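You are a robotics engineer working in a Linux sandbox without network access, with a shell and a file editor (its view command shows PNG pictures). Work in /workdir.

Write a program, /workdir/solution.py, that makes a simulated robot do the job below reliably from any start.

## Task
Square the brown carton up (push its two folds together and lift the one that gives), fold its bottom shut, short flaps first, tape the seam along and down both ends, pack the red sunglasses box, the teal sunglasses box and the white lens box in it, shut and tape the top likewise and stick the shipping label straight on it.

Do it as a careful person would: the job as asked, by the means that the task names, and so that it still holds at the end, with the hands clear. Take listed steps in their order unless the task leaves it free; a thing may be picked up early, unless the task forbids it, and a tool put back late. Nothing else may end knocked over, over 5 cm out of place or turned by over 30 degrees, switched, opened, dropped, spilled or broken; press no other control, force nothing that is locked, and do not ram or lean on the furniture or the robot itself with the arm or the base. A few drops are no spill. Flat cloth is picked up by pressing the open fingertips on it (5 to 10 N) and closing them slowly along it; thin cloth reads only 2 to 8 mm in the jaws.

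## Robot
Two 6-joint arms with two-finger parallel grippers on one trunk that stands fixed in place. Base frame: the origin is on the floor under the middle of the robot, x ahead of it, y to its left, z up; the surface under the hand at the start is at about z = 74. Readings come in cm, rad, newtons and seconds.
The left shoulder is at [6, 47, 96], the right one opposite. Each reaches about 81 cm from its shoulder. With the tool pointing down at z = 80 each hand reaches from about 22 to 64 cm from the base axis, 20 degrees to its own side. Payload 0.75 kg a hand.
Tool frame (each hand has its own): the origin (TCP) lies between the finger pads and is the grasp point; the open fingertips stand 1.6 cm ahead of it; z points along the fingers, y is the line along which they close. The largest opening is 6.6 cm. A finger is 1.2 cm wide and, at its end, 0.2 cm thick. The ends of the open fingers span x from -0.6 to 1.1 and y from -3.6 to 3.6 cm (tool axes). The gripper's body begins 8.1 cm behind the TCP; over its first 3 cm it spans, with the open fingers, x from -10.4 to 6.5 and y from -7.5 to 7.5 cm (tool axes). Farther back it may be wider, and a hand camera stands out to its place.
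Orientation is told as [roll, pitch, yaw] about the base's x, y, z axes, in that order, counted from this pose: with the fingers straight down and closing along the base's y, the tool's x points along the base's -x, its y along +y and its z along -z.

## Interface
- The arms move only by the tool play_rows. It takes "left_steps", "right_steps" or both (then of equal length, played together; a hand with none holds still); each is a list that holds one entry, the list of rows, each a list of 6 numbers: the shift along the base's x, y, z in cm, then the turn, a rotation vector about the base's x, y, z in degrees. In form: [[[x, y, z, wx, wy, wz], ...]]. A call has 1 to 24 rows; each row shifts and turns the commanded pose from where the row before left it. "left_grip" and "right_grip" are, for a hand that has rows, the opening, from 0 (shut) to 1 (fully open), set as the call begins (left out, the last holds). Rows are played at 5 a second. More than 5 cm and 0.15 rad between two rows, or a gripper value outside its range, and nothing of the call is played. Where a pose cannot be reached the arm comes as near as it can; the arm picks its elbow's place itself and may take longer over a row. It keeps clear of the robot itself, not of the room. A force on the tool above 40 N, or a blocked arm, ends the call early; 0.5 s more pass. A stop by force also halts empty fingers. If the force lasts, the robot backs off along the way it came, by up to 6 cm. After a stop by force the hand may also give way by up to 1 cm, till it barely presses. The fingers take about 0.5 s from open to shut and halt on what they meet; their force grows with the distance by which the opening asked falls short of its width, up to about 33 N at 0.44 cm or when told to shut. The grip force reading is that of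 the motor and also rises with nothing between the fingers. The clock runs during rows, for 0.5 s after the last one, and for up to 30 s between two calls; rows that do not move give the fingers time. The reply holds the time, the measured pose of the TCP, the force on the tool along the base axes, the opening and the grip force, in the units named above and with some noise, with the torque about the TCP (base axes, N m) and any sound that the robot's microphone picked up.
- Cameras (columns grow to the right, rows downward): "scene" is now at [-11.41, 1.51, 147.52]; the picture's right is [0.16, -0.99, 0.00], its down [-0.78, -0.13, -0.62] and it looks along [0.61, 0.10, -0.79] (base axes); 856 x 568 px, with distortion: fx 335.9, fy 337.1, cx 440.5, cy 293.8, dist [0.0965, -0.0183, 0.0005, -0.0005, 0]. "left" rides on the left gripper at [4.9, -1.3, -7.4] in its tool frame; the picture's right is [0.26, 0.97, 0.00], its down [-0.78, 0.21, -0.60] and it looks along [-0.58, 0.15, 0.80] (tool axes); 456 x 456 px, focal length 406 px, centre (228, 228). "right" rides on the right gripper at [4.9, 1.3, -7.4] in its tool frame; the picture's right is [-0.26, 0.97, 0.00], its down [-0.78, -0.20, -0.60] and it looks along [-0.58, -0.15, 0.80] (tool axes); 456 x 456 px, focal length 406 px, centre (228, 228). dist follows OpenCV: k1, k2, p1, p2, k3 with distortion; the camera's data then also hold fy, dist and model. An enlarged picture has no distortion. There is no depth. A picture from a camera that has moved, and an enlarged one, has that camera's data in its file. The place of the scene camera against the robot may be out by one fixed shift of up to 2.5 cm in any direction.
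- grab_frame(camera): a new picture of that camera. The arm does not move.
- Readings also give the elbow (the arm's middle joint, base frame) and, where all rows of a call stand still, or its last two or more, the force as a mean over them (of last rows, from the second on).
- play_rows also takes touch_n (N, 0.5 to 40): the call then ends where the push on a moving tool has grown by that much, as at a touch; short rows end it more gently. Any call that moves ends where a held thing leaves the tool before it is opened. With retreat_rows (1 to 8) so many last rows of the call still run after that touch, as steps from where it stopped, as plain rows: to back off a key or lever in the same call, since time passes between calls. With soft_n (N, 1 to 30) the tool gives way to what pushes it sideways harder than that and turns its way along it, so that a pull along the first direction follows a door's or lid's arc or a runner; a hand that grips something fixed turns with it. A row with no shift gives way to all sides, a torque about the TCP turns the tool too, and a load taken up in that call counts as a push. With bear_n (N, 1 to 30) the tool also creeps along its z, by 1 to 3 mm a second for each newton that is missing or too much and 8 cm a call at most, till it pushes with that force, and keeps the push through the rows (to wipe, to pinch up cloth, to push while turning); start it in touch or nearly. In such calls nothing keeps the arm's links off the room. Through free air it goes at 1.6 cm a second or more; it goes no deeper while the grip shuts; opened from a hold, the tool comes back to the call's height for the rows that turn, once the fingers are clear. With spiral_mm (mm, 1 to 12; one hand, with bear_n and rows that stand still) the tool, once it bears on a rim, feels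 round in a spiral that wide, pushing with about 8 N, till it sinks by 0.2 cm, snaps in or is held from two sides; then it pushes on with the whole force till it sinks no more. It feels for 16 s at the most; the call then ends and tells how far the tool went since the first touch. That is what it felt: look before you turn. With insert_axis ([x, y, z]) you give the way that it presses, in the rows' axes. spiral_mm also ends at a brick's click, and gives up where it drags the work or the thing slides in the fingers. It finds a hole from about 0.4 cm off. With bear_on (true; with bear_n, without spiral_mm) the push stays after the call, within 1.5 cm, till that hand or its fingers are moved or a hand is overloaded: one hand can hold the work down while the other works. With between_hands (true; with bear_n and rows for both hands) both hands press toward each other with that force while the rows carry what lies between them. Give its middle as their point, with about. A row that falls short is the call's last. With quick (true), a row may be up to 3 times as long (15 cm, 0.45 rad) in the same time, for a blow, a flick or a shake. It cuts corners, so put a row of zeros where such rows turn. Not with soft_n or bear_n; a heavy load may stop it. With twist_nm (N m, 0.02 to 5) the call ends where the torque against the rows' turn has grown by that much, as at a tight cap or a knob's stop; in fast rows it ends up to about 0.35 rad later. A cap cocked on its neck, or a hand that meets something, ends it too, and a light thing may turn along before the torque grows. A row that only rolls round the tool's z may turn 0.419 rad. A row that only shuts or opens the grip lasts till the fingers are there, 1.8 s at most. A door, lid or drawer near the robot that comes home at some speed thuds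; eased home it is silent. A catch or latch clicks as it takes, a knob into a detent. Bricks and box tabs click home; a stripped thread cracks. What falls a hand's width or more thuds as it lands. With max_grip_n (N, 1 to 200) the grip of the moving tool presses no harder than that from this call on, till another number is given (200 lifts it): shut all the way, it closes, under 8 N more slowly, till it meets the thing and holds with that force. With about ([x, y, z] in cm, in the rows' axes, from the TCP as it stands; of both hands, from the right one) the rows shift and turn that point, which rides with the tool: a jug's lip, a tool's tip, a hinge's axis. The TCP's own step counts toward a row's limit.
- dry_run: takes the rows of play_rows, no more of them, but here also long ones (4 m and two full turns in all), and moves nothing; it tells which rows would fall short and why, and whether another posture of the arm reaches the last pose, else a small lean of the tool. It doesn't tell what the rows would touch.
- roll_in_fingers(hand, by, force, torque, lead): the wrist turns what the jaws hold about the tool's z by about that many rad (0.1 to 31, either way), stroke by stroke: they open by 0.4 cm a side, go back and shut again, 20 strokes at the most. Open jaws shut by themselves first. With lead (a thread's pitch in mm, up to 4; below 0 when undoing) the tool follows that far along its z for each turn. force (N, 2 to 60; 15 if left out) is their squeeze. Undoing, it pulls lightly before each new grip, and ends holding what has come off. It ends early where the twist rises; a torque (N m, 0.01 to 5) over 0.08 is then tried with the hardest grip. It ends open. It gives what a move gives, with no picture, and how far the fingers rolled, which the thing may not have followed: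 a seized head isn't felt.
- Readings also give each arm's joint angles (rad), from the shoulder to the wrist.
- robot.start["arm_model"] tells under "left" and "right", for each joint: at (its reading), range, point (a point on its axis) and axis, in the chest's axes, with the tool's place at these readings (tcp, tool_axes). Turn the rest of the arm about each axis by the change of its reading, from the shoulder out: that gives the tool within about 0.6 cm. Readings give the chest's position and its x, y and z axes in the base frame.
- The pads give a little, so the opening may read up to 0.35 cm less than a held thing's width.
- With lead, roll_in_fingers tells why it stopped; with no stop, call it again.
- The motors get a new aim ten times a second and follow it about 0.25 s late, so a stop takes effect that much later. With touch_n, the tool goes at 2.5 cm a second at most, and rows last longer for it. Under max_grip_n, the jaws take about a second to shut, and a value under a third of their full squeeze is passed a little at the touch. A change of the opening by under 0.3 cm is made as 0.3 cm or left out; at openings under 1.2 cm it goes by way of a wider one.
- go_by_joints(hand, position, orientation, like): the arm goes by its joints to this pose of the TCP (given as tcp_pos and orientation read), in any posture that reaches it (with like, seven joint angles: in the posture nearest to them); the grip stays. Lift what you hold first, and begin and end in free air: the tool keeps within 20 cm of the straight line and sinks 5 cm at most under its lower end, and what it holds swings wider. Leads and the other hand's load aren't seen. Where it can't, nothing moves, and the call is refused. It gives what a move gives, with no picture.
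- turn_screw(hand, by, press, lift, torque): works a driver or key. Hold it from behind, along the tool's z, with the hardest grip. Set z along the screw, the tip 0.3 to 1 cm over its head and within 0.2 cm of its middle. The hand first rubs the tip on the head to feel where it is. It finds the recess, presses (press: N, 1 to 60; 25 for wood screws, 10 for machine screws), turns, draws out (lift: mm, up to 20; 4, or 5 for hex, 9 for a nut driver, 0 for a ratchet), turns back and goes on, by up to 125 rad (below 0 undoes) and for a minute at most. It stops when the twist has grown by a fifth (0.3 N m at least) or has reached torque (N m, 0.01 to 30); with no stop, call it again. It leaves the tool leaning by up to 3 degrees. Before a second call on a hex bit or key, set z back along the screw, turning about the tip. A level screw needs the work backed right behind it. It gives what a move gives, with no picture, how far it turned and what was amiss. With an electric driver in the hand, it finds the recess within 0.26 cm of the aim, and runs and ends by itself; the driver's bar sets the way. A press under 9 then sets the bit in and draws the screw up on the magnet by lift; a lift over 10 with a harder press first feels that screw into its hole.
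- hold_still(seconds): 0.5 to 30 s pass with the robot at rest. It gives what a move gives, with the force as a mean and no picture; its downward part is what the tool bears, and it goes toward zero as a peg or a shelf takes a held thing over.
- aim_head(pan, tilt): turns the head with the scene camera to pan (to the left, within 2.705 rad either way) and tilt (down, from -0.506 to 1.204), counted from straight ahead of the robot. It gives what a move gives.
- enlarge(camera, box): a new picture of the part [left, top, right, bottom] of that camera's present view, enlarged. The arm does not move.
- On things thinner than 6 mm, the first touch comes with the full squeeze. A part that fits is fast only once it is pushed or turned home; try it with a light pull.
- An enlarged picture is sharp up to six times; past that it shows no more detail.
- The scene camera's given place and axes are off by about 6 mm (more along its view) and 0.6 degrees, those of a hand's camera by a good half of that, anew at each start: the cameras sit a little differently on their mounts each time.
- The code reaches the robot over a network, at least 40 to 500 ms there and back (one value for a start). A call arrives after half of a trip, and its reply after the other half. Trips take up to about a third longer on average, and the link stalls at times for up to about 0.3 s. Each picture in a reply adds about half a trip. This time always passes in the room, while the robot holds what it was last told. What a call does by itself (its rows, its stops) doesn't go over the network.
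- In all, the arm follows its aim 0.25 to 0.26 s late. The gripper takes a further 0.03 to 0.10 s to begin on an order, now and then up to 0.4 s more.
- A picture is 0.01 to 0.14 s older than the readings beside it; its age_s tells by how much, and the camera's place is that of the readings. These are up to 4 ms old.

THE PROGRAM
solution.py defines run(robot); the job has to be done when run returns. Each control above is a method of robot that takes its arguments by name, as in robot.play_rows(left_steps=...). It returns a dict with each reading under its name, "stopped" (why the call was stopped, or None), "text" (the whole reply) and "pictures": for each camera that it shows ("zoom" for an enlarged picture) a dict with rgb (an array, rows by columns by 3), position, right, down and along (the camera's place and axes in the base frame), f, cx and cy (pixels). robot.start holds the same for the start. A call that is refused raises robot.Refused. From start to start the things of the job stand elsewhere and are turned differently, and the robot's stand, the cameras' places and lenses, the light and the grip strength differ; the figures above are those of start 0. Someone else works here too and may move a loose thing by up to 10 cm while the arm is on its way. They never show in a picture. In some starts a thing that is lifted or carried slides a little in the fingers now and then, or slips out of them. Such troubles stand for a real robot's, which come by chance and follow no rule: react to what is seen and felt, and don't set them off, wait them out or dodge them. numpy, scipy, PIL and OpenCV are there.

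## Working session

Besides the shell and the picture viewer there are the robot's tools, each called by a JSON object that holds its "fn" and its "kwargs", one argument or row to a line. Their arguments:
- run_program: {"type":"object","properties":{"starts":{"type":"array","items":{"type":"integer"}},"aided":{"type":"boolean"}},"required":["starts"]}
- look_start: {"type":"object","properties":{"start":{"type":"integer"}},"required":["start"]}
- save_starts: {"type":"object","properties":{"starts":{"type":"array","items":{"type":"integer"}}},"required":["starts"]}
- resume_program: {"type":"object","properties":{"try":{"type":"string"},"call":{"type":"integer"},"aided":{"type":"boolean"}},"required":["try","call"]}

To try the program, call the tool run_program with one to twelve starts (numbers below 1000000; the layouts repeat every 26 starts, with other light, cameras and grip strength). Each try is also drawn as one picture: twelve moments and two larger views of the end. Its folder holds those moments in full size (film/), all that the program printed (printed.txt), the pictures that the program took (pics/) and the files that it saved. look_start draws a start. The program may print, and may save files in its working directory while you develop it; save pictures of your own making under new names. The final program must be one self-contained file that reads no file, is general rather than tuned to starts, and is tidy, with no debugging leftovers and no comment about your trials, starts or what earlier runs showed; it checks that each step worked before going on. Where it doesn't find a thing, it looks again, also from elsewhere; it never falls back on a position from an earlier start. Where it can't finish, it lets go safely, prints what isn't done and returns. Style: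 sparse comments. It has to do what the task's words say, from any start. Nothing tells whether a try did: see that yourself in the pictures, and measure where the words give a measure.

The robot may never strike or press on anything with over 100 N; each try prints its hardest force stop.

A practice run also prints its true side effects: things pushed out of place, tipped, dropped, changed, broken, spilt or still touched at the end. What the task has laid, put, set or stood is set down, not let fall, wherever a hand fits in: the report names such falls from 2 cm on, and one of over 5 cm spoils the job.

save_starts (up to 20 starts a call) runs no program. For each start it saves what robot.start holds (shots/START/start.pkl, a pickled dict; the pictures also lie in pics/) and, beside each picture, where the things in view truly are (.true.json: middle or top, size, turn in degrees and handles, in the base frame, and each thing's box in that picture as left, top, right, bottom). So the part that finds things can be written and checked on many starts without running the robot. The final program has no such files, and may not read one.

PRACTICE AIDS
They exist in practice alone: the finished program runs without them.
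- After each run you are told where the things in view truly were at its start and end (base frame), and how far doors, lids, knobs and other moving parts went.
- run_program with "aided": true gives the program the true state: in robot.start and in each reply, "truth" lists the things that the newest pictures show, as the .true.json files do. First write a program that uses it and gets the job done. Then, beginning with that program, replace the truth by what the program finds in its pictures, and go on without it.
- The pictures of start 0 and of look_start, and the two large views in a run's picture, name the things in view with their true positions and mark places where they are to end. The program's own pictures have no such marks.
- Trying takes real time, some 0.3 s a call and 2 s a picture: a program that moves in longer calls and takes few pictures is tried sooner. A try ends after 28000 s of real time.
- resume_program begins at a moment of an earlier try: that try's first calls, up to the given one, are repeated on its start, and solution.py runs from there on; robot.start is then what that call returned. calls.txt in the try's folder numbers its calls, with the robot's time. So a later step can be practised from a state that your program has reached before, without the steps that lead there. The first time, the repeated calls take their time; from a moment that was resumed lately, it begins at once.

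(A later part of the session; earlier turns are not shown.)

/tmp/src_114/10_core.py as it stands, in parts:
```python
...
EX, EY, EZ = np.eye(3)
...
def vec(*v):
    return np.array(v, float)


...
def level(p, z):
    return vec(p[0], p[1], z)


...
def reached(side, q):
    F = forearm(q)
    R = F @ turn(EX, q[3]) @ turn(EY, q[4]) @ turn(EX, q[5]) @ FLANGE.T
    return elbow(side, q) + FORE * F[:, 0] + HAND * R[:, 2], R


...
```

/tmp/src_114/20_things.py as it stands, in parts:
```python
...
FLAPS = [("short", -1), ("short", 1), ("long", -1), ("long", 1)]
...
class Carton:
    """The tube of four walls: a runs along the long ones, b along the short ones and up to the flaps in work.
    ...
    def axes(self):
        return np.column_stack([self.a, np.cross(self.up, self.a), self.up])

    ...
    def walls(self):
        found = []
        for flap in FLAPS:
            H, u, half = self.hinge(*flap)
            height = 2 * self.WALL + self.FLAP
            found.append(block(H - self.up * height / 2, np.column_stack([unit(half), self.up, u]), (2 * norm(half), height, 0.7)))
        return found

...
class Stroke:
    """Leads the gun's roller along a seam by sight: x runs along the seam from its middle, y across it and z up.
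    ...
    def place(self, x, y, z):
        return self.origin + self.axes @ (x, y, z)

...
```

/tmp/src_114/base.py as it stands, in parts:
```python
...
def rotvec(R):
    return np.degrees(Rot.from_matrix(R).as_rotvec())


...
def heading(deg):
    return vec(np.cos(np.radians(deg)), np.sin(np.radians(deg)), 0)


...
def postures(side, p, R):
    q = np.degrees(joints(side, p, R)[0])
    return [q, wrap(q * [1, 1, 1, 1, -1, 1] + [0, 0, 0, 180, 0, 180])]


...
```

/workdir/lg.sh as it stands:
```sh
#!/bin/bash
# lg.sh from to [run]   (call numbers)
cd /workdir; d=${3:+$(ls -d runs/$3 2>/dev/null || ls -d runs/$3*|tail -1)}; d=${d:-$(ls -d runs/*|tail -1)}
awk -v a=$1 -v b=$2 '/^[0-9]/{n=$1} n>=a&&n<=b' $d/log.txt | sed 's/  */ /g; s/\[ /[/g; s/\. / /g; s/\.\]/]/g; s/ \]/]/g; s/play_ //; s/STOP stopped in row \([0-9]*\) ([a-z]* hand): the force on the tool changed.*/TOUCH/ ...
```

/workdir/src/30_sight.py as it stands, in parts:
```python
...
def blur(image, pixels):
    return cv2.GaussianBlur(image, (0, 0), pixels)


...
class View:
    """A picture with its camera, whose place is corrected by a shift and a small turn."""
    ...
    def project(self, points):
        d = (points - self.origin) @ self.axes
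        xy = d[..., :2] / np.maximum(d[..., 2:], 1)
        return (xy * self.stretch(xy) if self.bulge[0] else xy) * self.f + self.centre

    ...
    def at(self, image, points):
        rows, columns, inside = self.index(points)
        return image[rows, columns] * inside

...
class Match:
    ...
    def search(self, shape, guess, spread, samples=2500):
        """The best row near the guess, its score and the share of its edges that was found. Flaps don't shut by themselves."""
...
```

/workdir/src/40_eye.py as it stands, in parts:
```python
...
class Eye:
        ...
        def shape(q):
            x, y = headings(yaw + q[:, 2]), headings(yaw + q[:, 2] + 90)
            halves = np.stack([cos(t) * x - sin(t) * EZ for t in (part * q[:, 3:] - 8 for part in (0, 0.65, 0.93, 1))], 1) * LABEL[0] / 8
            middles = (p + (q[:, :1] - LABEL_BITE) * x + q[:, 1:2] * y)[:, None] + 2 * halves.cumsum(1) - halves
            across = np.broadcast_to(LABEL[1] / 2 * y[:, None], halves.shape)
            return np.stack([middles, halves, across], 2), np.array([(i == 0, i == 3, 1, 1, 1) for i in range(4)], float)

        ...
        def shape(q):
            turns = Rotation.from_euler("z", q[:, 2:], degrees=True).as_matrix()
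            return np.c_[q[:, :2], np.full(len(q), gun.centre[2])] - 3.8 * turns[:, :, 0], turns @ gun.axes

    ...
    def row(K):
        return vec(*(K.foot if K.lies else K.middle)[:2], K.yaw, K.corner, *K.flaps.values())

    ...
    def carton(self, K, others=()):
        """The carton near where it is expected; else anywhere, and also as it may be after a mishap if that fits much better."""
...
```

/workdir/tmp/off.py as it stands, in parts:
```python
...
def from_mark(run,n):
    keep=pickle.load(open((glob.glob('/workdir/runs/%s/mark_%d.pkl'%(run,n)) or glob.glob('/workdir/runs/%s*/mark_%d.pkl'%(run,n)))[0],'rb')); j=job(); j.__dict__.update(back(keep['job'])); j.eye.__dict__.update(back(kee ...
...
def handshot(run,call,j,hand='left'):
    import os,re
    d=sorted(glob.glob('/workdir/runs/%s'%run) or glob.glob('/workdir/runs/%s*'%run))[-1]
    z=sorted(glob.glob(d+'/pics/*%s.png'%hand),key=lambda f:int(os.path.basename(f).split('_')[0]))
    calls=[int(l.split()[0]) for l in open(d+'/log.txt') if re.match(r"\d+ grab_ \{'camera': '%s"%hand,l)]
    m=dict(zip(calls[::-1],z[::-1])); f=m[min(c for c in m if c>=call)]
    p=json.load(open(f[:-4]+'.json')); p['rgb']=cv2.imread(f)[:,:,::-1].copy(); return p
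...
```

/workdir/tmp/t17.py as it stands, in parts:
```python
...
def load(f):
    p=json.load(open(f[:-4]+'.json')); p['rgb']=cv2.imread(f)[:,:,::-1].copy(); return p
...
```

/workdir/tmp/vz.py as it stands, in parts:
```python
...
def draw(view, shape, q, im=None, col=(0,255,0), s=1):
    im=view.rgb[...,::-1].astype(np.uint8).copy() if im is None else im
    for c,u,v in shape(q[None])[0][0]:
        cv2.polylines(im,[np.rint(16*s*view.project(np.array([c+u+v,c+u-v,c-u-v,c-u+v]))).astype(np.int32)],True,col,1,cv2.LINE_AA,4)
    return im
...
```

View /workdir/tmp/m.png

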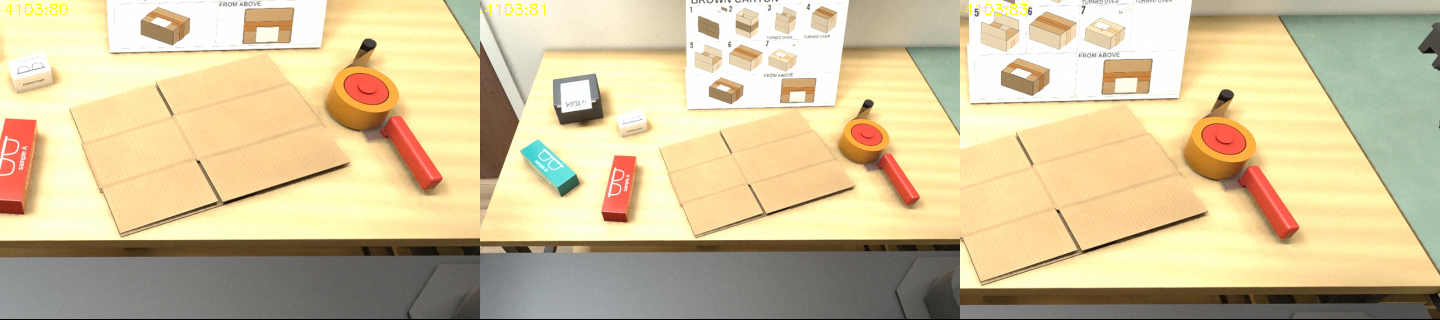

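```bash
cd /workdir && for r in 104 106; do echo == $r; grep -E "MARK tape|MARK shut|  tape \[|TROUBLE|press |gap gun" runs/114_start$r/notes.txt | sed 's/^ *//' | tr '\n' ';' | sed 's/MARK/\nMARK/g' | sed 's/1 1 1 1 1 1 1 1 1 1 1 1/ALL/; s/0 0 0 0 0 0 0 0 0 0 0 0/NONE/' | grep -v "^MARK shut [0-9]* t=[0-9]*;$" | cut -c1-200; done
```

```text
== 104

MARK tape 396 t=917;tape [NONE] [0 0 0] [0 0 0];gap gun 2.18;press 0.96 0.2 20.3;press 0.24 0.2 20.2;press 0.4 0.0 20.2;
MARK tape 533 t=1153;tape [0 1 1 1 1 1 1 1 1 1 1 1] [0 1 0] [1 1 0];gap gun 2.22;press 1.56 0.32 19.8;press 0.84 0.16 20.0;press 0.4 0.0 20.0;
MARK tape 678 t=1404;tape [ALL] [0 1 0] [1 1 1];gap gun 2.18;press 2.16 0.36 19.8;press 0.84 0.2 19.5;press 0.4 0.0 20.0;
MARK tape 819 t=1655;tape [ALL] [0 1 0] [1 1 1];gap gun 2.26;press 2.7 0.43 19.8;press 0.84 0.24 19.8;press 0.4 0.0 20.1;
MARK tape 965 t=1910;tape [ALL] [0 1 0] [1 1 1];gap gun 2.26;press 2.7 0.43 19.8;press 0.84 0.28 19.7;press 0.4 0.0 19.8;
MARK tape 1109 t=2164;tape [ALL] [0 1 0] [1 1 1];
MARK tape 1424 t=2921;tape [NONE] [0 0 0] [0 0 0];gap gun 2.26;press 2.7 0.43 20.1;press 0.84 0.2 19.6;press 0.4 0.0 20.1;
MARK tape 1566 t=3160;tape [0 0 1 1 1 1 1 1 1 1 1 1] [0 0 0] [1 1 1];gap gun 2.18;press 2.7 0.39 19.9;press 0.84 0.16 20.5;press 0.4 0.0 20.3;
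MARK tape 1714 t=3422;tape [0 0 1 1 1 1 1 1 1 1 1 1] [0 0 0] [1 1 1];gap gun 2.18;press 2.7 0.47 19.8;press 0.84 0.2 19.8;press 0.4 0.0 20.1;
MARK tape 1862 t=3684;tape [0 1 1 1 1 1 1 1 1 1 1 1] [0 0 0] [1 1 1];gap gun 2.18;press 2.7 0.39 19.7;press 0.84 0.24 19.6;press 0.4 0.0 19.7;
MARK tape 2003 t=3939;tape [0 1 1 1 1 1 1 1 1 1 1 1] [0 0 0] [1 1 1];gap gun 2.18;press 2.7 0.43 19.9;press 0.84 0.2 20.0;press 0.4 0.0 20.0;
MARK tape 2149 t=4196;tape [0 1 1 1 1 1 1 1 1 1 1 1] [0 0 0] [1 1 1];gap gun 2.18;press 2.7 0.36 20.1;press 0.84 0.2 19.8;press 0.4 0.0 20.1;
MARK tape 2293 t=4454;tape [0 1 1 1 1 1 1 1 1 1 1 1] [0 0 0] [1 1 1];gap gun 2.18;press 2.7 0.43 20.2;press 0.84 0.24 19.6;press 0.4 0.0 19.8;
MARK tape 2439 t=4711;tape [0 1 1 1 1 1 1 1 1 1 1 1] [0 0 0] [1 1 1];gap gun 2.18;press 2.7 0.43 19.5;press 0.84 0.16 20.2;press 0.4 0.0 19.8;
MARK tape 2574 t=4958;tape [0 1 1 1 1 1 1 1 1 1 1 1] [0 0 0] [1 1 1];gap gun 2.22;press 2.7 0.47 20.4;press 0.84 0.16 19.9;press 0.4 0.0 20.2;
MARK tape 2716 t=5210;tape [0 1 1 1 1 1 1 1 1 1 1 1] [0 0 0] [1 1 1];gap gun 2.22;press 2.7 0.51 19.7;TROUBLE 2782 the roller has left the top;
MARK tape 2799 t=5380;tape [0 1 1 1 1 1 1 1 1 1 1 1] [0 0 0] [1 1 1];gap gun 2.22;press 2.7 0.51 20.3;press 0.84 0.16 20.3;press 0.4 0.0 19.7;
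MARK tape 2944 t=5635;tape [0 1 1 1 1 1 1 1 1 1 1 1] [0 0 0] [1 1 1];gap gun 2.22;press 2.7 0.43 19.8;press 0.84 0.16 20.6;press 0.4 0.0 20.3;
MARK tape 3097 t=5904;tape [0 1 1 1 1 1 1 1 1 1 1 1] [0 0 0] [1 1 1];gap gun 2.18;press 2.7 0.43 20.2;press 0.84 0.2 20.0;press 0.4 0.0 19.5;
MARK tape 3248 t=6170;tape [0 1 1 1 1 1 1 1 1 1 1 1] [0 0 0] [1 1 1];gap gun 2.18;press 2.7 0.47 20.3;press 0.84 0.2 20.3;press 0.4 0.0 20.2;
== 106

MARK tape 375 t=889;tape [NONE] [0 0 0] [0 0 0];
MARK tape 399 t=927;tape [NONE] [0 0 0] [0 0 0];gap gun 2.2;press 0.96 0.18 20.7;press 0.24 0.13 21.0;press 0.4 0.0 21.1;
MARK tape 537 t=1176;tape [ALL] [1 1 1] [1 1 1];
MARK tape 894 t=2033;tape [NONE] [0 0 0] [0 0 0];gap gun 2.2;press 0.96 0.15 20.8;press 0.24 0.15 20.9;press 0.4 0.0 20.5;
MARK tape 1031 t=2275;tape [0 1 1 1 1 1 1 1 1 1 1 1] [0 1 1] [1 1 1];gap gun 2.2;press 1.56 0.25 20.9;press 0.24 0.07 21.4;press 0.4 0.0 20.8;
MARK tape 1180 t=2545;tape [0 1 1 1 1 1 1 1 1 1 1 1] [0 0 1] [1 1 1];gap gun 2.2;press 2.16 0.35 20.9;press 0.24 0.08 20.9;press 0.4 0.0 21.2;
MARK tape 1321 t=2807;tape [0 1 1 1 1 1 1 1 1 1 1 1] [0 0 1] [1 1 1];gap gun 2.2;press 2.7 0.45 20.8;press 0.24 0.08 20.7;press 0.4 0.0 21.0;
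MARK tape 1466 t=3072;tape [0 1 1 1 1 1 1 1 1 1 1 1] [0 0 1] [1 1 1];gap gun 2.25;press 2.7 0.4 21.0;press 0.24 0.1 21.0;press 0.4 0.0 21.2;
MARK tape 1613 t=3338;tape [0 1 1 1 1 1 1 1 1 1 1 1] [0 0 1] [1 1 1];gap gun 2.2;press 2.7 0.3 21.3;press 0.24 0.15 21.1;press 0.4 0.0 21.5;
MARK tape 1754 t=3599;tape [0 1 1 1 1 1 1 1 1 1 1 1] [0 0 1] [1 1 1];gap gun 2.2;press 2.7 0.4 20.9;press 0.24 0.07 21.0;press 0.4 0.0 21.2;
MARK tape 1897 t=3861;tape [0 1 1 1 1 1 1 1 1 1 1 1] [0 0 1] [1 1 1];gap gun 2.2;press 2.7 0.42 21.5;TROUBLE 1965 the roller has left the top;
MARK tape 1981 t=4034;tape [ALL] [1 1 1] [1 1 1];gap gun 2.23;
```

```bash
cd /workdir && cat dev/log.py | sed -n 1,108p; W=120 ./lg.sh 1915 1968 114_start106
```

```text
np.set_printoptions(suppress=True, precision=2, linewidth=200, legacy="1.25")
TRUTH, NOTES = {}, open("notes.txt", "w")


def note(*a):
    print("  ", *a, file=NOTES, flush=True)


class Logged:
    """Writes every call to log.txt."""
    def __init__(self, robot):
        self.r, self.start, self.Refused, self.n, self.f, self.rig = robot, robot.start, robot.Refused, 0, open("log.txt", "w"), None

    def __getattr__(self, name):
        def call(**kw):
            s = getattr(self.r, name)(**kw)
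            self.n += 1
            if "truth" in s:
                TRUTH.update({t["name"].replace("brown carton ", ""): dict(t, n=self.n) for t in s["truth"]})
            line = "%d %s %s" % (self.n, name[:5], {k: (round(v, 2) if isinstance(v, float) else v) for k, v in kw.items() if "steps" not in k and k not in ("position", "orientation", "like", "box")} or "")
            for side in SIDES:
                if side + "_steps" in kw or kw.get("hand") == side or name == "hold_still":
                    R = Rotation.from_euler("xyz", s[side + "_orientation"]).as_matrix() @ DOWN
                    d = np.sum(kw.get(side + "_steps", [[[0] * 6]])[0], 0)
                    line += " %s d%s tip%s F%s g%.1f" % (side[0].upper(), np.round(d[:3], 1), np.round(vec(*s[side + "_tcp_pos"]) + 1.6 * R[:, 2], 1), np.round(s[side + "_wrist_force"]), s[side + "_finger_gap"])
            self.f.write(line + (" STOP " + str(s["stopped"]) if s.get("stopped") else "") + " " + str(s.get("sound", "") or "") + "\n")
            if "out of reach" in s.get("text", ""):
                self.f.write("   TEXT " + " ".join(l for l in s["text"].splitlines() if "reach" in l)[:600] + str([np.degrees(s[k + "_joint angles"]).round() for k in SIDES]) + "\n")
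            self.f.flush()
            return s
        return call


def mark(j, tag):
    """A point to resume from."""
    import pickle
    if not isinstance(j.rig.robot, Logged):
        return
    def flat(o):
        return ("obj", type(o).__name__, {k: v for k, v in o.__dict__.items() if k != "rgb"}) if isinstance(o, (Item, Carton, View)) else {k: flat(v) for k, v in o.items()} if isinstance(o, dict) else type(o)(map(flat, o)) if type(o) in (tuple, list) else o
    n = j.rig.robot.n + globals().get("BASE", 0)
    keep = {"job": flat({k: v for k, v in j.__dict__.items() if k not in ("rig", "eye")}), "order": j.rig.order, "offsets": j.rig.offsets, "lost": j.rig.lost, "load": j.rig.load, "n": n,
            "eye": flat({k: v for k, v in j.eye.__dict__.items() if k in ("correction", "near", "edge", "sightings", "touches")})}
    if keep["eye"].get("frame"): keep["eye"]["frame"] = dict(keep["eye"]["frame"], rgb=np.zeros((568, 856, 3), np.uint8)[:0])
    pickle.dump(keep, open("mark_%d.pkl" % n, "wb"))
    note("MARK", tag, n, "t=%.0f" % j.rig.state["clock"])
    j.rig.robot.f.write("MARK %s\n" % tag)


def resumed(robot):
    import pickle, base64
    global BASE
    def back(o):
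        if isinstance(o, tuple) and len(o) == 3 and isinstance(o[0], str) and o[0] == "obj":
            x = object.__new__(globals()[o[1]]); x.__dict__.update(o[2]); return x
        return {k: back(v) for k, v in o.items()} if isinstance(o, dict) else type(o)(map(back, o)) if type(o) in (tuple, list) else o
    keep = pickle.loads(base64.b64decode(STATE))
    j = Job(Logged(robot))
    j.__dict__.update(back(keep["job"])); j.eye.__dict__.update(back(keep["eye"]))
    j.eye.scene()
    j.rig.order, j.rig.offsets, j.rig.lost, BASE = keep["order"], keep["offsets"], keep["lost"], keep["n"]
    j.rig.load = keep.get("load", j.rig.load)
    return j




def show(self, tag, p=None, r=24):
    if tag == "wall":
        s, was = p, p.hold
        free = s.at; s.hold = self.gun_held(was); A = s.axes.T @ self.rig.pose("right")[1] @ gun_in_hand(s.hold)[1]
        note("WALL", self.rig.robot.n, "aim", s.aim, "free", free, "true", s.at, "rise %.0f" % np.degrees(np.arctan2(-A[2, 0], -A[0, 0])), "axis", A[:, 2]); s.hold = was
        return
    t = {k.replace(" flap", "").replace("bottom", "B").replace("top", "T"): round(v["now"]) for k, v in TRUTH.items() if "now" in v and v["n"] >= self.rig.robot.n - 3}
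    if any(w in tag for w in SHOW):
        self.zoom(vec(42, -10, 85) if p is None else p, r)
        note("show", tag, self.rig.robot.n)


Eye.show, SHOW, TROUBLES, LAST = show, ("inside", "hanging", "before pinch", "clasp 3", "led"), 6, 99
_persist_look = Job.look


def look(self):
    K = _persist_look(self)
    t = TRUTH.get("brown carton", {})
    a = {k.split()[0][0] + k.split()[1][0]: round(v["now"]) for k, v in TRUTH.items() if "now" in v and v["n"] >= self.rig.robot.n - 2}
    note("LOOK", self.rig.robot.n + globals().get("BASE", 0), "lies" if K.lies else "z%.0f" % K.middle[2], Eye.row(K).round(1), "| truth", t.get("centre"), t.get("yaw"), str(a).replace("'", "").replace(": ", ""))
    return K


Job.look = look


def run(robot):
    import time
    j = resumed(robot) if "STATE" in globals() and robot.start["clock"] > 1 else Job(Logged(robot))
    steps, persist = j.steps()[getattr(j, "stage", 0):LAST + 1], j.persist
    Job.steps = lambda self: steps
    count = iter(range(getattr(j, "stage", 0), 99))

    def staged(self, step, rounds):
        self.stage = next(count)
        return persist(step, rounds)
    Job.persist = staged
    print("UNDONE", j.work(), "cpu", round(time.process_time()))
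1915 R d[0.2 0 -1.9] tip[46.3 -54.9 82.4] F[-0 0 1] g4.6 
1916 R d[-0.4 -0.1 -0.1] tip[46 -54.8 82.1] F[2 -0 1] g4.6 
1917 {touch_n: 9} R d[0.5 -0.2 -6.6] tip[46 -55.1 75.4] F[-1 1 2] g4.6 
1918 enlar {camera: scene} 
1919 R d[0.4 -0.1 0.2] tip[46.4 -55.1 75.6] F[-2 0 2] g4.6 
1920 {right_grip: 0.0, max_grip_n: 200} R d[0 -0 0] tip[46.5 -55.2 75.6] F[-3 0 2] g2.2 
1921 R d[-1 -0.1 14.3] tip[45 -54.9 87.8] F[1 -0 -7] g2.2 
1922 {left_grip: 1.0} L d[0 0 -0] tip[27.2 51.2 106.2] F[-0 -1 -0] g6.6 
1923 L d[19.2 -30.5 -3.6] tip[46.3 21.1 102.5] F[-3 3 -1] g6.6 
1924 L d[-15.1 -31 -9.2] tip[31.6 -10.7 93] F[-3 6 -1] g6.6 
1925 L d[0.1 0.1 -6] tip[31.6 -10.6 87.5] F[0 -1 1] g6.6 
1926 {left_grip: 0.61} L d[0 0 -2.5] tip[31.7 -10.5 85.1] F[-0 -1 3] g4.0 
1927 {left_grip: 0.45} L d[0 0 -2.7] tip[32 -10.9 84.5] F[-4 5 17] g3.0 
1928 enlar {camera: scene} 
1929 R d[3.4 6.1 5] tip[48.6 -48.8 94.2] F[-3 0 -4] g2.2 
1930 R d[0.3 5.4 7.1] tip[49 -43.4 101.2] F[-3 0 -6] g2.2 
1931 R d[-1.2 2.9 4.4] tip[47.8 -40.5 105.6] F[-3 0 -6] g2.2 
1932 R d[10.1 13.8 -0.2] tip[57.7 -26.9 105.3] F[-5 -1 -6] g2.2 
1933 enlar {camera: scene} 
1934 R d[0.1 0.4 -5.9] tip[58.1 -26.2 99.8] F[1 1 -2] g2.2 
1935 R d[2.4 -1.8 -6.2] tip[59.9 -27.8 93.2] F[-4 -0 -5] g2.2 
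1936 enlar {camera: scene} 
1937 R d[-0.4 0.4 0] tip[59.8 -27.7 92.8] F[2 0 -3] g2.2 
1938 R d[-0.4 0.4 0] tip[59.3 -27.4 92.1] F[4 -0 -4] g2.2 
1939 R d[-0.3 0.4 0] tip[59.2 -27.2 91.6] F[7 -2 -4] g2.2 
1940 R d[-0.3 0.4 0] tip[58.9 -27 91] F[9 -1 -5] g2.2 
1941 R d[-0.3 0.5 0] tip[58.6 -26.6 91.1] F[9 -2 -5] g2.2 
1942 R d[-0.3 0.4 0] tip[58.4 -26.4 91.1] F[9 -2 -4] g2.2 
1943 R d[-0.4 0.3 0] tip[58.1 -26 91.2] F[9 -2 -4] g2.3 
1944 R d[-0.4 0.3 0] tip[57.8 -25.8 91.3] F[9 -2 -4] g2.3 
1945 R d[-2.2 1.5 0] tip[56.1 -24.8 91.7] F[12 -3 -4] g2.6 
1946 enlar {camera: scene} 
1947 R d[0 -0 1.5] tip[55.8 -24.6 92.5] F[6 -4 -6] g2.7 
1948 R d[0.2 -0.1 1.5] tip[55.9 -24.5 93.9] F[5 -3 -8] g2.7 
1949 R d[0.2 -0.1 1.5] tip[56.1 -24.5 95.2] F[5 -3 -7] g2.7 
1950 R d[0.2 -0.2 1.5] tip[56.2 -24.5 96.6] F[5 -3 -6] g2.7 
1951 R d[0.1 -0.2 1.5] tip[56.4 -24.5 98.1] F[4 -2 -7] g2.7 
1952 R d[0.1 -0.2 0.7] tip[56.5 -24.7 98.8] F[4 -1 -6] g2.7 
1953 R d[0.1 -0.2 0.6] tip[56.5 -24.8 99.4] F[3 -2 -6] g2.7 
1954 R d[0.1 -0.2 0.7] tip[56.6 -24.9 100] F[2 -2 -6] g2.7 
1955 R d[0.1 -0.1 0.6] tip[56.6 -24.9 100.9] F[2 -1 -4] g2.6 
1956 R d[0.1 -0.2 0.6] tip[56.6 -24.8 101.8] F[-1 -0 -6] g2.2 
1957 enlar {camera: scene} 
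1958 R d[-8.6 5.7 2.8] tip[48.7 -19.3 105] F[4 3 -3] g2.2 
1959 enlar {camera: scene} 
1960 R d[0.2 -0.2 -2.2] tip[48.6 -19.4 103.5] F[2 2 -3] g2.2 
1961 enlar {camera: scene} 
1962 R d[0.4 0.1 -1.5] tip[48.7 -19.5 103.4] F[-0 -1 0] g2.2 
1963 enlar {camera: scene} 
1964 R d[-0.1 -0 -0.1] tip[48.7 -19.5 103.4] F[-1 1 2] g2.2 
1965 enlar {camera: scene} 
1966 {left_grip: 0.75} L d[0 -0 0] tip[31.9 -11.2 84.5] F[-1 -2 14] g5.0 
1967 R d[0.1 -0.1 8] tip[49 -19.8 110.3] F[-3 -2 -6] g2.2 
1968 R d[3.6 -13.4 -9.6] tip[52.6 -33.1 100.2] F[3 2 -4] g2.2 
```

```bash
cd /workdir && grep -n "grab_ {'camera': 'right'" runs/114_start106/log.txt | cut -d: -f2 | cut -d' ' -f1 | tr '\n' ' '; echo; grep -n "grab_ {'camera': 'right'" runs/114_start104/log.txt | cut -d: -f2 | cut -d' ' -f1| tr '\n' ' '; echo; grep "LOOK" runs/114_start106/notes.txt | tail -14 | cut -c1-80;  grep "LOOK" runs/114_start104/notes.txt | tail -14 | cut -c1-80; python3 tmp/pp.py 4 380 114.106:1035 114.106:r1031 114.106:r1897 114.106:r1981 114.104:1112 114.104:r1109 114.104:3252 114.104:r3248
```

```text
546 1040 1189 1330 1475 1622 1763 1906 1989 
541 686 827 973 1117 1575 1723 1871 2012 2159 2302 2448 2583 2725 2806 2953 3107 3257 
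   LOOK 894 z79 [ 36.6 -13.9 -41.   90.   85.   86.4  51.9  55.9] | truth None N
   LOOK 897 z79 [ 36.6 -14.1 -41.5  90.   85.2  90.   54.   54.3] | truth None N
   LOOK 1035 z79 [ 36.6 -13.8 -40.   90.   90.   90.   90.   90. ] | truth None 
   LOOK 1184 z79 [ 36.8 -14.  -39.8  90.   90.   90.   90.   90. ] | truth None 
   LOOK 1325 z79 [ 37.  -14.2 -38.5  90.   90.   90.   90.   90. ] | truth None 
   LOOK 1470 z79 [ 37.2 -14.4 -37.2  90.   90.   90.   90.   90. ] | truth None 
   LOOK 1617 z79 [ 37.6 -14.6 -36.5  90.   90.   90.   90.   90. ] | truth None 
   LOOK 1758 z79 [ 37.8 -14.8 -35.7  90.   90.   90.   90.   90. ] | truth None 
   LOOK 1901 z79 [ 38.1 -14.9 -34.1  90.   90.   90.   90.   90. ] | truth None 
   LOOK 1984 z79 [ 38.3 -14.9 -36.   90.   90.   90.   90.   90. ] | truth None 
   LOOK 1993 z79 [ 38.4 -15.  -36.   90.   90.   90.   90.   90. ] | truth None 
   LOOK 2007 z79 [ 38.4 -15.  -35.9  90.   90.   90.   90.   90. ] | truth None 
   LOOK 2012 z79 [ 38.4 -15.  -36.   90.   90.   90.   90.   90. ] | truth None 
   LOOK 2059 z79 [ 38.2 -14.6 -36.1  90.   90.   90.   90.   90. ] | truth None 
   LOOK 1427 z79 [ 36.9 -15.5 -42.1  90.   86.1  91.1  51.7  54.7] | truth None 
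   LOOK 1570 z79 [ 37.  -15.1 -39.8  90.   90.   90.   90.   90. ] | truth None 
   LOOK 1718 z79 [ 36.9 -15.  -38.8  90.   90.   90.   90.   90. ] | truth None 
   LOOK 1866 z79 [ 37.2 -15.1 -37.6  90.   90.   90.   90.   90. ] | truth None 
   LOOK 2007 z79 [ 37.4 -15.2 -36.6  90.   90.   90.   90.   90. ] | truth None 
   LOOK 2153 z79 [ 37.5 -15.1 -35.8  90.   90.   90.   90.   90. ] | truth None 
   LOOK 2297 z79 [ 37.7 -15.2 -35.   90.   90.   90.   90.   90. ] | truth None 
   LOOK 2443 z79 [ 37.7 -15.1 -33.9  90.   90.   90.   90.   90. ] | truth None 
   LOOK 2578 z79 [ 37.8 -15.  -32.5  90.   90.   90.   90.   90. ] | truth None 
   LOOK 2720 z79 [ 38.  -15.2 -31.6  90.   90.   90.   90.   90. ] | truth None 
   LOOK 2802 z79 [ 38.4 -12.7 -41.4  90.   90.   90.   90.   90. ] | truth None 
   LOOK 2948 z79 [ 38.6 -12.8 -40.2  90.   90.   90.   90.   90. ] | truth None 
   LOOK 3102 z79 [ 38.8 -12.8 -38.9  90.   90.   90.   90.   90. ] | truth None 
   LOOK 3252 z79 [ 38.9 -12.8 -38.1  90.   90.   90.   90.   90. ] | truth None 
```

View /workdir/tmp/m.png

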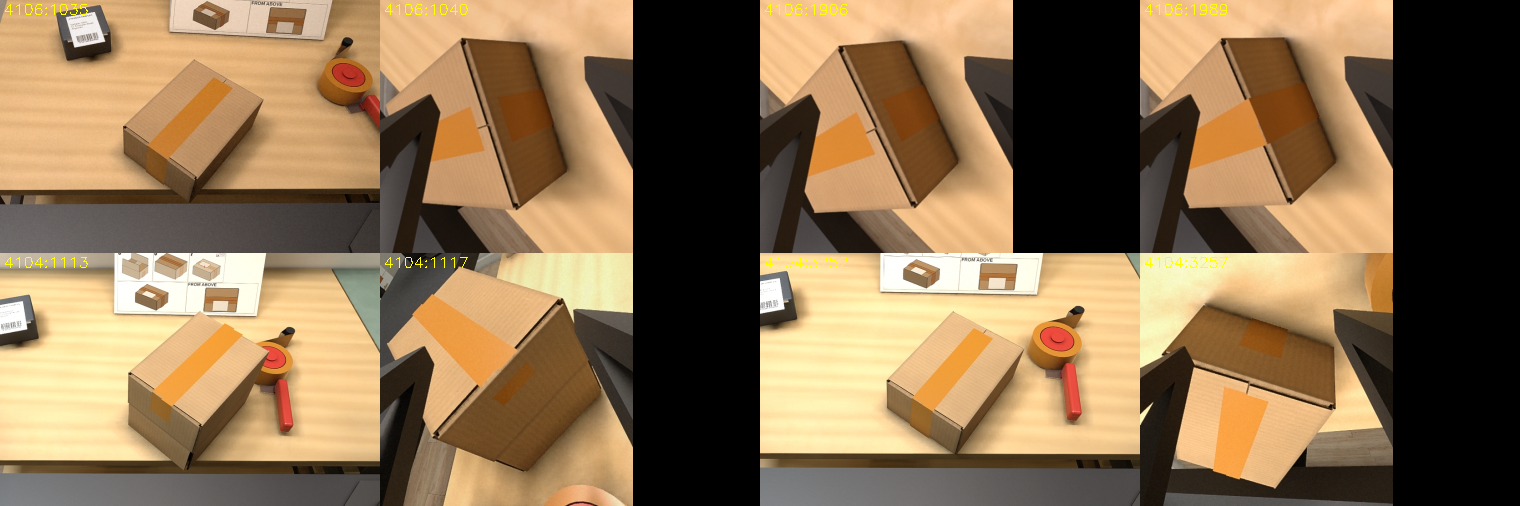

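```bash
cd /workdir && cat > tmp/t21.py <<'E'
import glob,re,sys
rows=[]
for d in sorted(glob.glob('/workdir/runs/11[034]_*')+glob.glob('/workdir/runs/108_*')):
    try: L=[l.strip() for l in open(d+'/notes.txt')]
    except: continue
    before=None; walls=[]; press=[]
    for l in L:
        if l.startswith('tape ['):
            t=re.findall(r'\[([^\]]*)\]',l); t=[x.replace(' ','') for x in t]
            if walls and before is not None and (before[1]!='111' or before[0][0]!='1'):
                rows.append((float(press[0].split()[3]),'%s %s|%s -> %s|%s %s %s'%(d[14:].replace('_start','.'),before[0][:2],before[1],t[0][:2],t[1],press[0][6:],re.sub(r'\s+',' ',walls[0][5:]).replace('[ ','['))))
            before=t; walls=[]; press=[]
        elif l.startswith('WALL'): walls.append(l)
        elif l.startswith('press '): press.append(l)
for r in sorted(rows,key=lambda r:round(r[0]/3)):
    s=r[1]; s=re.sub(r'aim \[[^\]]*\] ','',s); print(s)
E
python3 tmp/t21.py | wc -l; python3 tmp/t21.py | head -75
```

```text
107
114.104 01|000 -> 01|000 2.7 0.43 19.5 2484 free [-12.56 0.16 -7.97] true [-17.41 1.4 -6.63] rise 100 axis [-0.21 0.98 0.05]
110.74 00|000 -> 11|100 0.96 0.19 21.9 431 free [-11.72 0.06 -7.83] true [-11.72 0.06 -7.83] rise 114 axis [-0.01 1. 0.04]
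110.74 11|100 -> 11|111 1.56 0.23 21.7 572 free [-11.75 0.11 -8.16] true [-11.75 0.11 -8.16] rise 113 axis [-0.02 1. 0.04]
110.74 00|000 -> 11|111 1.56 0.19 22.1 1057 free [-11.75 -0.12 -7.92] true [-11.75 -0.12 -7.92] rise 113 axis [-0.01 1. 0.04]
113.92 00|000 -> 11|111 0.96 0.14 21.9 452 free [-12.37 0.07 -8.03] true [-12.37 0.07 -8.03] rise 113 axis [0.01 1. 0.04]
113.92 00|000 -> 11|111 0.96 0.14 22.1 918 free [-12.92 0.11 -7.6 ] true [-12.92 0.11 -7.6 ] rise 113 axis [-0. 1. 0.06]
114.102 00|000 -> 11|111 0.96 0.12 21.8 463 free [-11.99 0.06 -5.75] true [-11.99 0.06 -5.75] rise 113 axis [-0. 1. 0.04]
114.102 00|000 -> 11|111 0.96 0.16 22.4 1087 free [-12.04 -0.04 -7.82] true [-12.04 -0.04 -7.82] rise 113 axis [-0.01 1. 0.04]
114.104 00|000 -> 01|010 0.96 0.2 20.3 437 free [-12.24 -0.02 -7.93] true [-12.24 -0.02 -7.93] rise 113 axis [-0.01 1. 0.03]
114.104 01|010 -> 11|010 1.56 0.32 19.8 586 free [-11.78 0.1 -6.18] true [-11.78 0.1 -6.18] rise 113 axis [-0.01 1. 0.03]
114.104 11|010 -> 11|010 2.16 0.36 19.8 726 free [-11.6 0.06 -7.49] true [-11.6 0.06 -7.49] rise 113 axis [-0.01 1. 0.03]
114.104 11|010 -> 11|010 2.7 0.43 19.8 868 free [-10.88 -0.06 -7.65] true [-10.88 -0.06 -7.65] rise 112 axis [-0.02 1. 0.03]
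114.104 11|010 -> 11|010 2.7 0.43 19.8 1013 free [-11.1 0.04 -7.38] true [-11.1 0.04 -7.38] rise 112 axis [-0.02 1. 0.03]
114.104 00|000 -> 00|000 2.7 0.43 20.1 1466 free [-10.91 -0.02 -7.72] true [-10.91 -0.02 -7.72] rise 113 axis [-0.02 1. 0.03]
114.104 00|000 -> 00|000 2.7 0.39 19.9 1612 free [-12.11 -0.01 -7.92] true [-12.11 -0.01 -7.92] rise 113 axis [-0.02 1. 0.04]
114.104 00|000 -> 01|000 2.7 0.47 19.8 1766 free [-11.45 0.11 -5.9 ] true [-17.02 1.59 -8.85] rise 95 axis [-0.26 0.96 0.04]
114.104 01|000 -> 01|000 2.7 0.39 19.7 1908 free [-11.61 0.12 -6.99] true [-17.46 1.37 -5.14] rise 95 axis [-0.25 0.97 0.03]
114.104 01|000 -> 01|000 2.7 0.43 19.9 2052 free [-11.23 0. -7.4 ] true [-16.57 1.39 -5.03] rise 98 axis [-0.23 0.97 0.04]
114.104 01|000 -> 01|000 2.7 0.36 20.1 2195 free [-11.93 0.09 -7.56] true [-17.58 1.36 -5.15] rise 97 axis [-0.22 0.97 0.04]
114.104 01|000 -> 01|000 2.7 0.43 20.2 2345 free [-10.91 0.13 -6.13] true [-16.35 1.56 -3.72] rise 97 axis [-0.24 0.97 0.07]
114.104 01|000 -> 01|000 2.7 0.47 20.4 2619 free [-12.55 0.24 -7.87] true [-17.05 2.19 -6.05] rise 100 axis [-0.22 0.97 0.08]
114.104 01|000 -> 01|000 2.7 0.51 19.7 2763 free [-11.53 0.2 -7.82] true [-15.86 2.44 -7.9 ] rise 101 axis [-0.23 0.97 0.11]
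114.104 01|000 -> 01|000 2.7 0.51 20.3 2844 free [-11.81 0.05 -7.71] true [-11.81 0.05 -7.71] rise 112 axis [-0.05 1. 0.04]
114.104 01|000 -> 01|000 2.7 0.43 19.8 2993 free [-11.51 0.04 -7.42] true [-11.51 0.04 -7.42] rise 112 axis [-0.05 1. 0.05]
114.104 01|000 -> 01|000 2.7 0.43 20.2 3146 free [-11.5 0.08 -7.76] true [-11.5 0.08 -7.76] rise 113 axis [-0.01 1. 0.04]
114.105 00|000 -> 11|111 0.96 0.15 20.9 489 free [-13.17 0.03 -7.74] true [-13.17 0.03 -7.74] rise 113 axis [0. 1. 0.04]
114.105 00|000 -> 11|111 0.96 0.15 20.7 1073 free [-12.66 0.02 -7.11] true [-12.66 0.02 -7.11] rise 114 axis [-0.01 1. 0.03]
114.106 00|000 -> 11|111 0.96 0.18 20.7 441 free [-12.56 -0.06 -8.01] true [-12.56 -0.06 -8.01] rise 113 axis [-0. 1. 0.04]
114.106 00|000 -> 01|011 0.96 0.15 20.8 937 free [-12.83 -0.07 -8.11] true [-12.83 -0.07 -8.11] rise 113 axis [-0. 1. 0.04]
114.106 01|011 -> 01|001 1.56 0.25 20.9 1078 free [-12.65 -0.06 -7.24] true [-12.65 -0.06 -7.24] rise 114 axis [-0.01 1. 0.05]
114.106 01|001 -> 01|001 2.16 0.35 20.9 1228 free [-12.23 0.03 -7.58] true [-12.23 0.03 -7.58] rise 113 axis [-0.01 1. 0.04]
114.106 01|001 -> 01|001 2.7 0.45 20.8 1368 free [-12.05 0.08 -7.93] true [-18.32 1.64 -10.48] rise 93 axis [-0.29 0.96 0.05]
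114.106 01|001 -> 01|001 2.7 0.4 21.0 1513 free [-11.93 0.12 -8.1 ] true [-17.65 1.47 -7.43] rise 95 axis [-0.25 0.97 0.04]
114.106 01|001 -> 01|001 2.7 0.3 21.3 1659 free [-12.4 -0.12 -8.45] true [-12.4 -0.12 -8.45] rise 113 axis [-0.01 1. 0.04]
114.106 01|001 -> 01|001 2.7 0.4 20.9 1801 free [-11.86 0.08 -8.1 ] true [-16.91 1.64 -10.99] rise 96 axis [-0.23 0.97 0.04]
114.106 01|001 -> 11|111 2.7 0.42 21.5 1946 free [-10.94 -0.02 -8.08] true [-10.94 -0.02 -8.08] rise 113 axis [0. 1. 0.04]
114.97 00|000 -> 11|111 0.96 0.14 20.8 447 free [-12.54 0.06 -8.07] true [-12.54 0.06 -8.07] rise 113 axis [0. 1. 0.04]
114.97 00|000 -> 11|111 0.96 0.15 20.9 977 free [-12.58 0.09 -7.9 ] true [-12.58 0.09 -7.9 ] rise 114 axis [-0.01 1. 0.05]
110.72 00|000 -> 11|111 0.96 0.13 24.5 421 free [-11.93 0.01 -7.63] true [-11.93 0.01 -7.63] rise 113 axis [-0. 1. 0.04]
110.72 00|000 -> 11|111 0.96 0.18 24.5 936 free [-12.29 -0.03 -6.26] true [-12.29 -0.03 -6.26] rise 113 axis [-0. 1. 0.05]
110.83 00|000 -> 11|111 0.96 0.15 23.2 455 free [-11.97 -0.02 -6.83] true [-11.97 -0.02 -6.83] rise 114 axis [-0. 1. 0.04]
110.83 00|000 -> 11|111 0.96 0.13 22.6 948 free [-11.71 0.02 -7.55] true [-11.71 0.02 -7.55] rise 114 axis [-0.01 1. 0.04]
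113.95 00|000 -> 11|111 0.96 0.15 23.6 622 free [-11.85 0.07 -8.17] true [-11.85 0.07 -8.17] rise 113 axis [-0.01 1. 0.04]
113.95 00|000 -> 11|111 0.96 0.11 24.1 1074 free [-12.02 0.22 -7.46] true [-12.02 0.22 -7.46] rise 113 axis [-0.02 1. 0.05]
114.99 00|000 -> 11|111 0.96 0.13 25.0 479 free [-12.45 0.06 -8.42] true [-12.45 0.06 -8.42] rise 113 axis [0. 1. 0.04]
114.99 00|000 -> 11|111 0.96 0.16 24.7 1073 free [-12.57 -0.04 -8.01] true [-12.57 -0.04 -8.01] rise 113 axis [-0.01 1. 0.04]
108.69 00|000 -> 11|111 0.96 0.13 27.2 464 free [-12.01 0.02 -5.9 ] true [-12.01 0.02 -5.9 ] rise 112 axis [-0.01 1. 0.03]
108.69 00|000 -> 11|111 0.94 0.13 26.6 948 free [-11.56 0.04 -7.51] true [-11.56 0.04 -7.51] rise 113 axis [-0.02 1. 0.04]
113.93 00|000 -> 11|111 0.94 0.13 27.0 512 free [-12.42 0.11 -8.02] true [-12.42 0.11 -8.02] rise 113 axis [-0. 1. 0.04]
113.93 00|000 -> 11|111 0.96 0.13 27.0 979 free [-12.74 0.08 -7.48] true [-12.74 0.08 -7.48] rise 114 axis [-0.02 1. 0.06]
108.63 00|000 -> 11|111 0.53 0.15 29.8 469 free [-11.92 -0.03 -7.6 ] true [-11.92 -0.03 -7.6 ] rise 113 axis [-0.01 1. 0.04]
108.63 00|000 -> 11|111 0.43 0.15 29.9 931 free [-12.03 -0.04 -6.98] true [-12.38 0.48 -6.89] rise 112 axis [-0.03 1. 0.06]
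108.65 00|000 -> 11|111 0.32 0.13 31.4 476 free [-12.11 -0.01 -7.8 ] true [-12.11 -0.01 -7.8 ] rise 113 axis [-0. 1. 0.04]
108.65 00|000 -> 11|111 0.43 0.13 30.8 951 free [-12.44 -0. -7.24] true [-12.44 -0. -7.24] rise 114 axis [-0.01 1. 0.05]
108.66 00|000 -> 11|111 0.53 0.12 29.9 587 free [-12.34 0.06 -7.62] true [-12.34 0.06 -7.62] rise 113 axis [-0. 1. 0.04]
108.70 00|000 -> 11|111 0.35 0.1 30.9 469 free [-12.05 0.03 -6.81] true [-11.77 0.3 -6.07] rise 115 axis [0.01 1. 0.06]
108.70 00|000 -> 11|111 0.21 0.1 31.3 929 free [-12.01 0.03 -6.63] true [-12.01 0.03 -6.63] rise 114 axis [-0.01 1. 0.05]
110.73 00|000 -> 11|111 0.58 0.1 29.6 638 free [-12.41 0.03 -6.04] true [-12.41 0.03 -6.04] rise 113 axis [0. 1. 0.04]
110.75 00|000 -> 11|111 0.62 0.14 28.6 494 free [-11.54 0.02 -7.26] true [-11.54 0.02 -7.26] rise 113 axis [-0. 1. 0.04]
110.75 00|000 -> 11|111 0.66 0.12 29.6 981 free [-12.08 0.02 -8.11] true [-12.08 0.02 -8.11] rise 113 axis [-0.02 1. 0.05]
110.79 00|000 -> 11|111 0.62 0.13 29.3 496 free [-11.58 -0.05 -7.2 ] true [-11.58 -0.05 -7.2 ] rise 113 axis [-0.01 1. 0.04]
110.79 00|000 -> 11|111 0.64 0.13 28.7 1018 free [-13.09 -0.11 -6.79] true [-13.09 -0.11 -6.79] rise 113 axis [-0. 1. 0.04]
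110.80 00|000 -> 11|111 0.7 0.17 28.6 485 free [-11.8 -0.01 -7.56] true [-11.8 -0.01 -7.56] rise 114 axis [-0.01 1. 0.04]
110.80 00|000 -> 11|111 0.62 0.13 29.4 996 free [-12.83 0.18 -8.42] true [-12.83 0.18 -8.42] rise 114 axis [-0.01 1. 0.05]
113.91 00|000 -> 11|111 0.61 0.13 28.8 473 free [-12.84 -0.05 -7.71] true [-12.84 -0.05 -7.71] rise 114 axis [-0. 1. 0.04]
113.91 00|000 -> 11|111 0.67 0.13 29.1 924 free [-12.8 0. -8.08] true [-12.8 0. -8.08] rise 114 axis [-0.02 1. 0.05]
114.100 00|000 -> 11|111 0.45 0.13 30.3 452 free [-12.47 0. -7.87] true [-12.47 0. -7.87] rise 113 axis [-0.01 1. 0.04]
114.100 00|000 -> 11|111 0.59 0.13 29.6 920 free [-12.35 -0. -7.63] true [-12.35 -0. -7.63] rise 113 axis [-0.01 1. 0.04]
114.96 00|000 -> 11|111 0.29 0.12 30.8 443 free [-11.87 0.02 -5.05] true [-11.87 0.02 -5.05] rise 113 axis [-0. 1. 0.04]
114.96 00|000 -> 11|111 0.29 0.09 31.2 1069 free [-12.32 0.03 -7.42] true [-12.32 0.03 -7.42] rise 114 axis [-0.01 1. 0.05]
114.98 00|000 -> 11|111 0.32 0.12 31.1 398 free [-12.48 0. -7.98] true [-12.48 0. -7.98] rise 113 axis [0. 1. 0.04]
114.98 00|000 -> 11|000 0.42 0.12 31.1 872 free [-13.61 -0.21 -4.71] true [-13.61 -0.21 -4.71] rise 112 axis [0.02 1. -0.02]
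114.98 11|000 -> 11|111 0.34 0.12 30.8 961 free [-12.74 0.01 -6.91] true [-12.74 0.01 -6.91] rise 113 axis [-0.01 1. 0.04]
108.60 00|000 -> 11|111 0.02 0.09 33.1 512 free [-11.57 0.07 -7.06] true [-11.57 0.07 -7.06] rise 113 axis [-0.01 1. 0.04]
108.60 00|000 -> 11|111 0.02 0.12 33.2 980 free [-12.21 -0.04 -7.47] true [-12.21 -0.04 -7.47] rise 112 axis [-0.02 1. 0.04]
```

```bash
cd /workdir && grep calibrated runs/114_start10[46]/notes.txt | cut -c1-220; cat > tmp/t22.py <<'E'
__name__='x'; exec(open('/workdir/tmp/t17.py').read())
def handview(run,call,j,side,mk):
    keep=pickle.load(open('/workdir/runs/%s/mark_%d.pkl'%(run,mk),'rb')); off=keep['offsets'][side]
    p=handshot(run,call,j,side); k=1 if side=='left' else -1
    C=np.column_stack([p[n] for n in ('right','down','along')]); c=np.column_stack([(0.26*k,0.97,0),(-0.78,0.205*k,-0.6),(-0.58,0.15*k,0.8)])
    U,_,V=np.linalg.svd(C@c.T); R=U@V; at=vec(*p['position']); t=at-R@vec(4.9,-1.3*k,-7.4)
    out=[]
    for q in postures(side,t,R)[0]:
        a,S=reached(side,q+off); b,T=reached(side,q)
        out.append(View(p,np.r_[a+S@T.T@(at-b)-at,rotvec(S@T.T)],0.7))
    return out[0]
if __name__=='x' and sys.argv[1:]:
  ims=[]
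  for a in sys.argv[1:]:
    run,mk=a.split(':'); run=run[:3]+'_start'+run[4:]; mk=int(mk)
    j=from_mark(run,mk)
    l=next(l for l in open('/workdir/runs/%s/notes.txt'%run) if l.split()[0]=='LOOK' and int(l.split()[1])>mk)
    q=[float(x) for x in re.search(r'\[([^\]]*)\]',l).group(1).split()]
    K=Carton(level(q,j.carton.middle[2]),heading(q[2]),EZ,90,dict.fromkeys(FLAPS,90.0)); s=Stroke(j.eye,K)
    v=handview(run,mk,j,'right',mk); im=draw(v,Eye.shape(K)(Eye.row(K)[None])[0][0]); end=Carton.LONG+Carton.BOARD; across=s.axes[:,1]
    P=[s.place(-end,0,-z) for z in (1.4,3.1,5)]
    for p in P:
        for d in (-5.5,-4.5,-1,0,1,4.5,5.5): cv2.circle(im,tuple(int(c) for c in v.project(p+d*across)),1,(0,255,255),-1)
    log=np.log(blur(v.rgb,.7)+4); y=log[...,1]-log[...,2]; x=log[...,0]-log[...,1]
    print(a,[[ (np.mean([v.at(k,np.array(P)+d*across) for d in (-1,0,1)],0)-np.mean([v.at(k,np.array(P)+d*across) for d in (-5.5,-4.5,4.5,5.5)],0))*100] for k in (y,x)])
    ims.append(im[...,::-1])
  cv2.imwrite('/workdir/tmp/m.png',np.hstack(ims))
E
python3 tmp/t22.py 114.106:1031 114.106:1897 114.104:1109 114.104:3248 114.104:1566
```

```text
runs/114_start104/notes.txt:   calibrated [ 0.3   0.2   1.04  0.32  0.19  0.46  0.47 -0.22 -0.18 -0.83  0.92  0.09  0.3   0.28 -0.27 -1.19 -0.17 -0.06] 27 0.04 [-0.22  0.06]
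runs/114_start104/notes.txt:   calibrated [ 0.32  0.22  0.99  0.29  0.27  0.51  0.54  0.04 -0.14 -0.84  0.89  0.03  0.37  0.39 -0.24 -1.15 -0.18 -0.06] 27 0.04 [0.06 0.1 ]
runs/114_start104/notes.txt:   calibrated [ 0.31  0.22  1.    0.29  0.25  0.51  0.55  0.03 -0.14 -0.85  0.89  0.03  0.39  0.34 -0.25 -1.16 -0.19 -0.06] 27 0.04 [ 0.11 -0.03]
runs/114_start104/notes.txt:   calibrated [ 0.31  0.22  0.99  0.29  0.26  0.53  0.57  0.08 -0.14 -0.84  0.89  0.01  0.41  0.34 -0.24 -1.16 -0.19 -0.06] 27 0.04 [ 0.07 -0.01]
runs/114_start106/notes.txt:   calibrated [ 0.79 -1.27  0.7  -0.6  -0.22 -0.13 -0.88 -0.25 -0.34  3.79  0.45 -0.03 -0.13 -0.39 -0.19  1.46 -2.07 -0.05] 24 0.05 [-0.03  0.15]
runs/114_start106/notes.txt:   calibrated [ 0.8  -1.27  0.57 -0.62 -0.13 -0.06 -0.75  0.26 -0.3   3.71  0.39 -0.06 -0.05 -0.25  0.01  1.47 -2.33 -0.06] 24 0.06 [0.14 0.14]
runs/114_start106/notes.txt:   calibrated [ 0.85 -1.35  0.51 -0.56 -0.06 -0.08 -0.83  0.31 -0.31  3.73  0.37 -0.06 -0.14 -0.06  0.16  1.47 -2.54 -0.07] 24 0.06 [0.11 0.12]
runs/114_start106/notes.txt:   calibrated [ 0.85 -1.35  0.48 -0.56 -0.04 -0.06 -0.81  0.41 -0.29  3.72  0.36 -0.06 -0.12 -0.03  0.22  1.47 -2.63 -0.08] 24 0.06 [0.07 0.02]
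114.106:1031 [[array([-12.3,  18.4,  49.4], dtype=float32)], [array([-5.2,  9.5, 17.8], dtype=float32)]]
114.106:1897 [[array([-14.4,   2.9,  49.4], dtype=float32)], [array([-7. ,  1. , 17.4], dtype=float32)]]
114.104:1109 [[array([ 1. , 54.6,  2.1], dtype=float32)], [array([ 0.3, 16.9,  0.2], dtype=float32)]]
114.104:3248 [[array([-5.2,  1.1,  0.4], dtype=float32)], [array([-4.1,  0.4,  0.2], dtype=float32)]]
114.104:1566 [[array([1.3, 1.1, 1.2], dtype=float32)], [array([1.5, 0.1, 0.2], dtype=float32)]]
```

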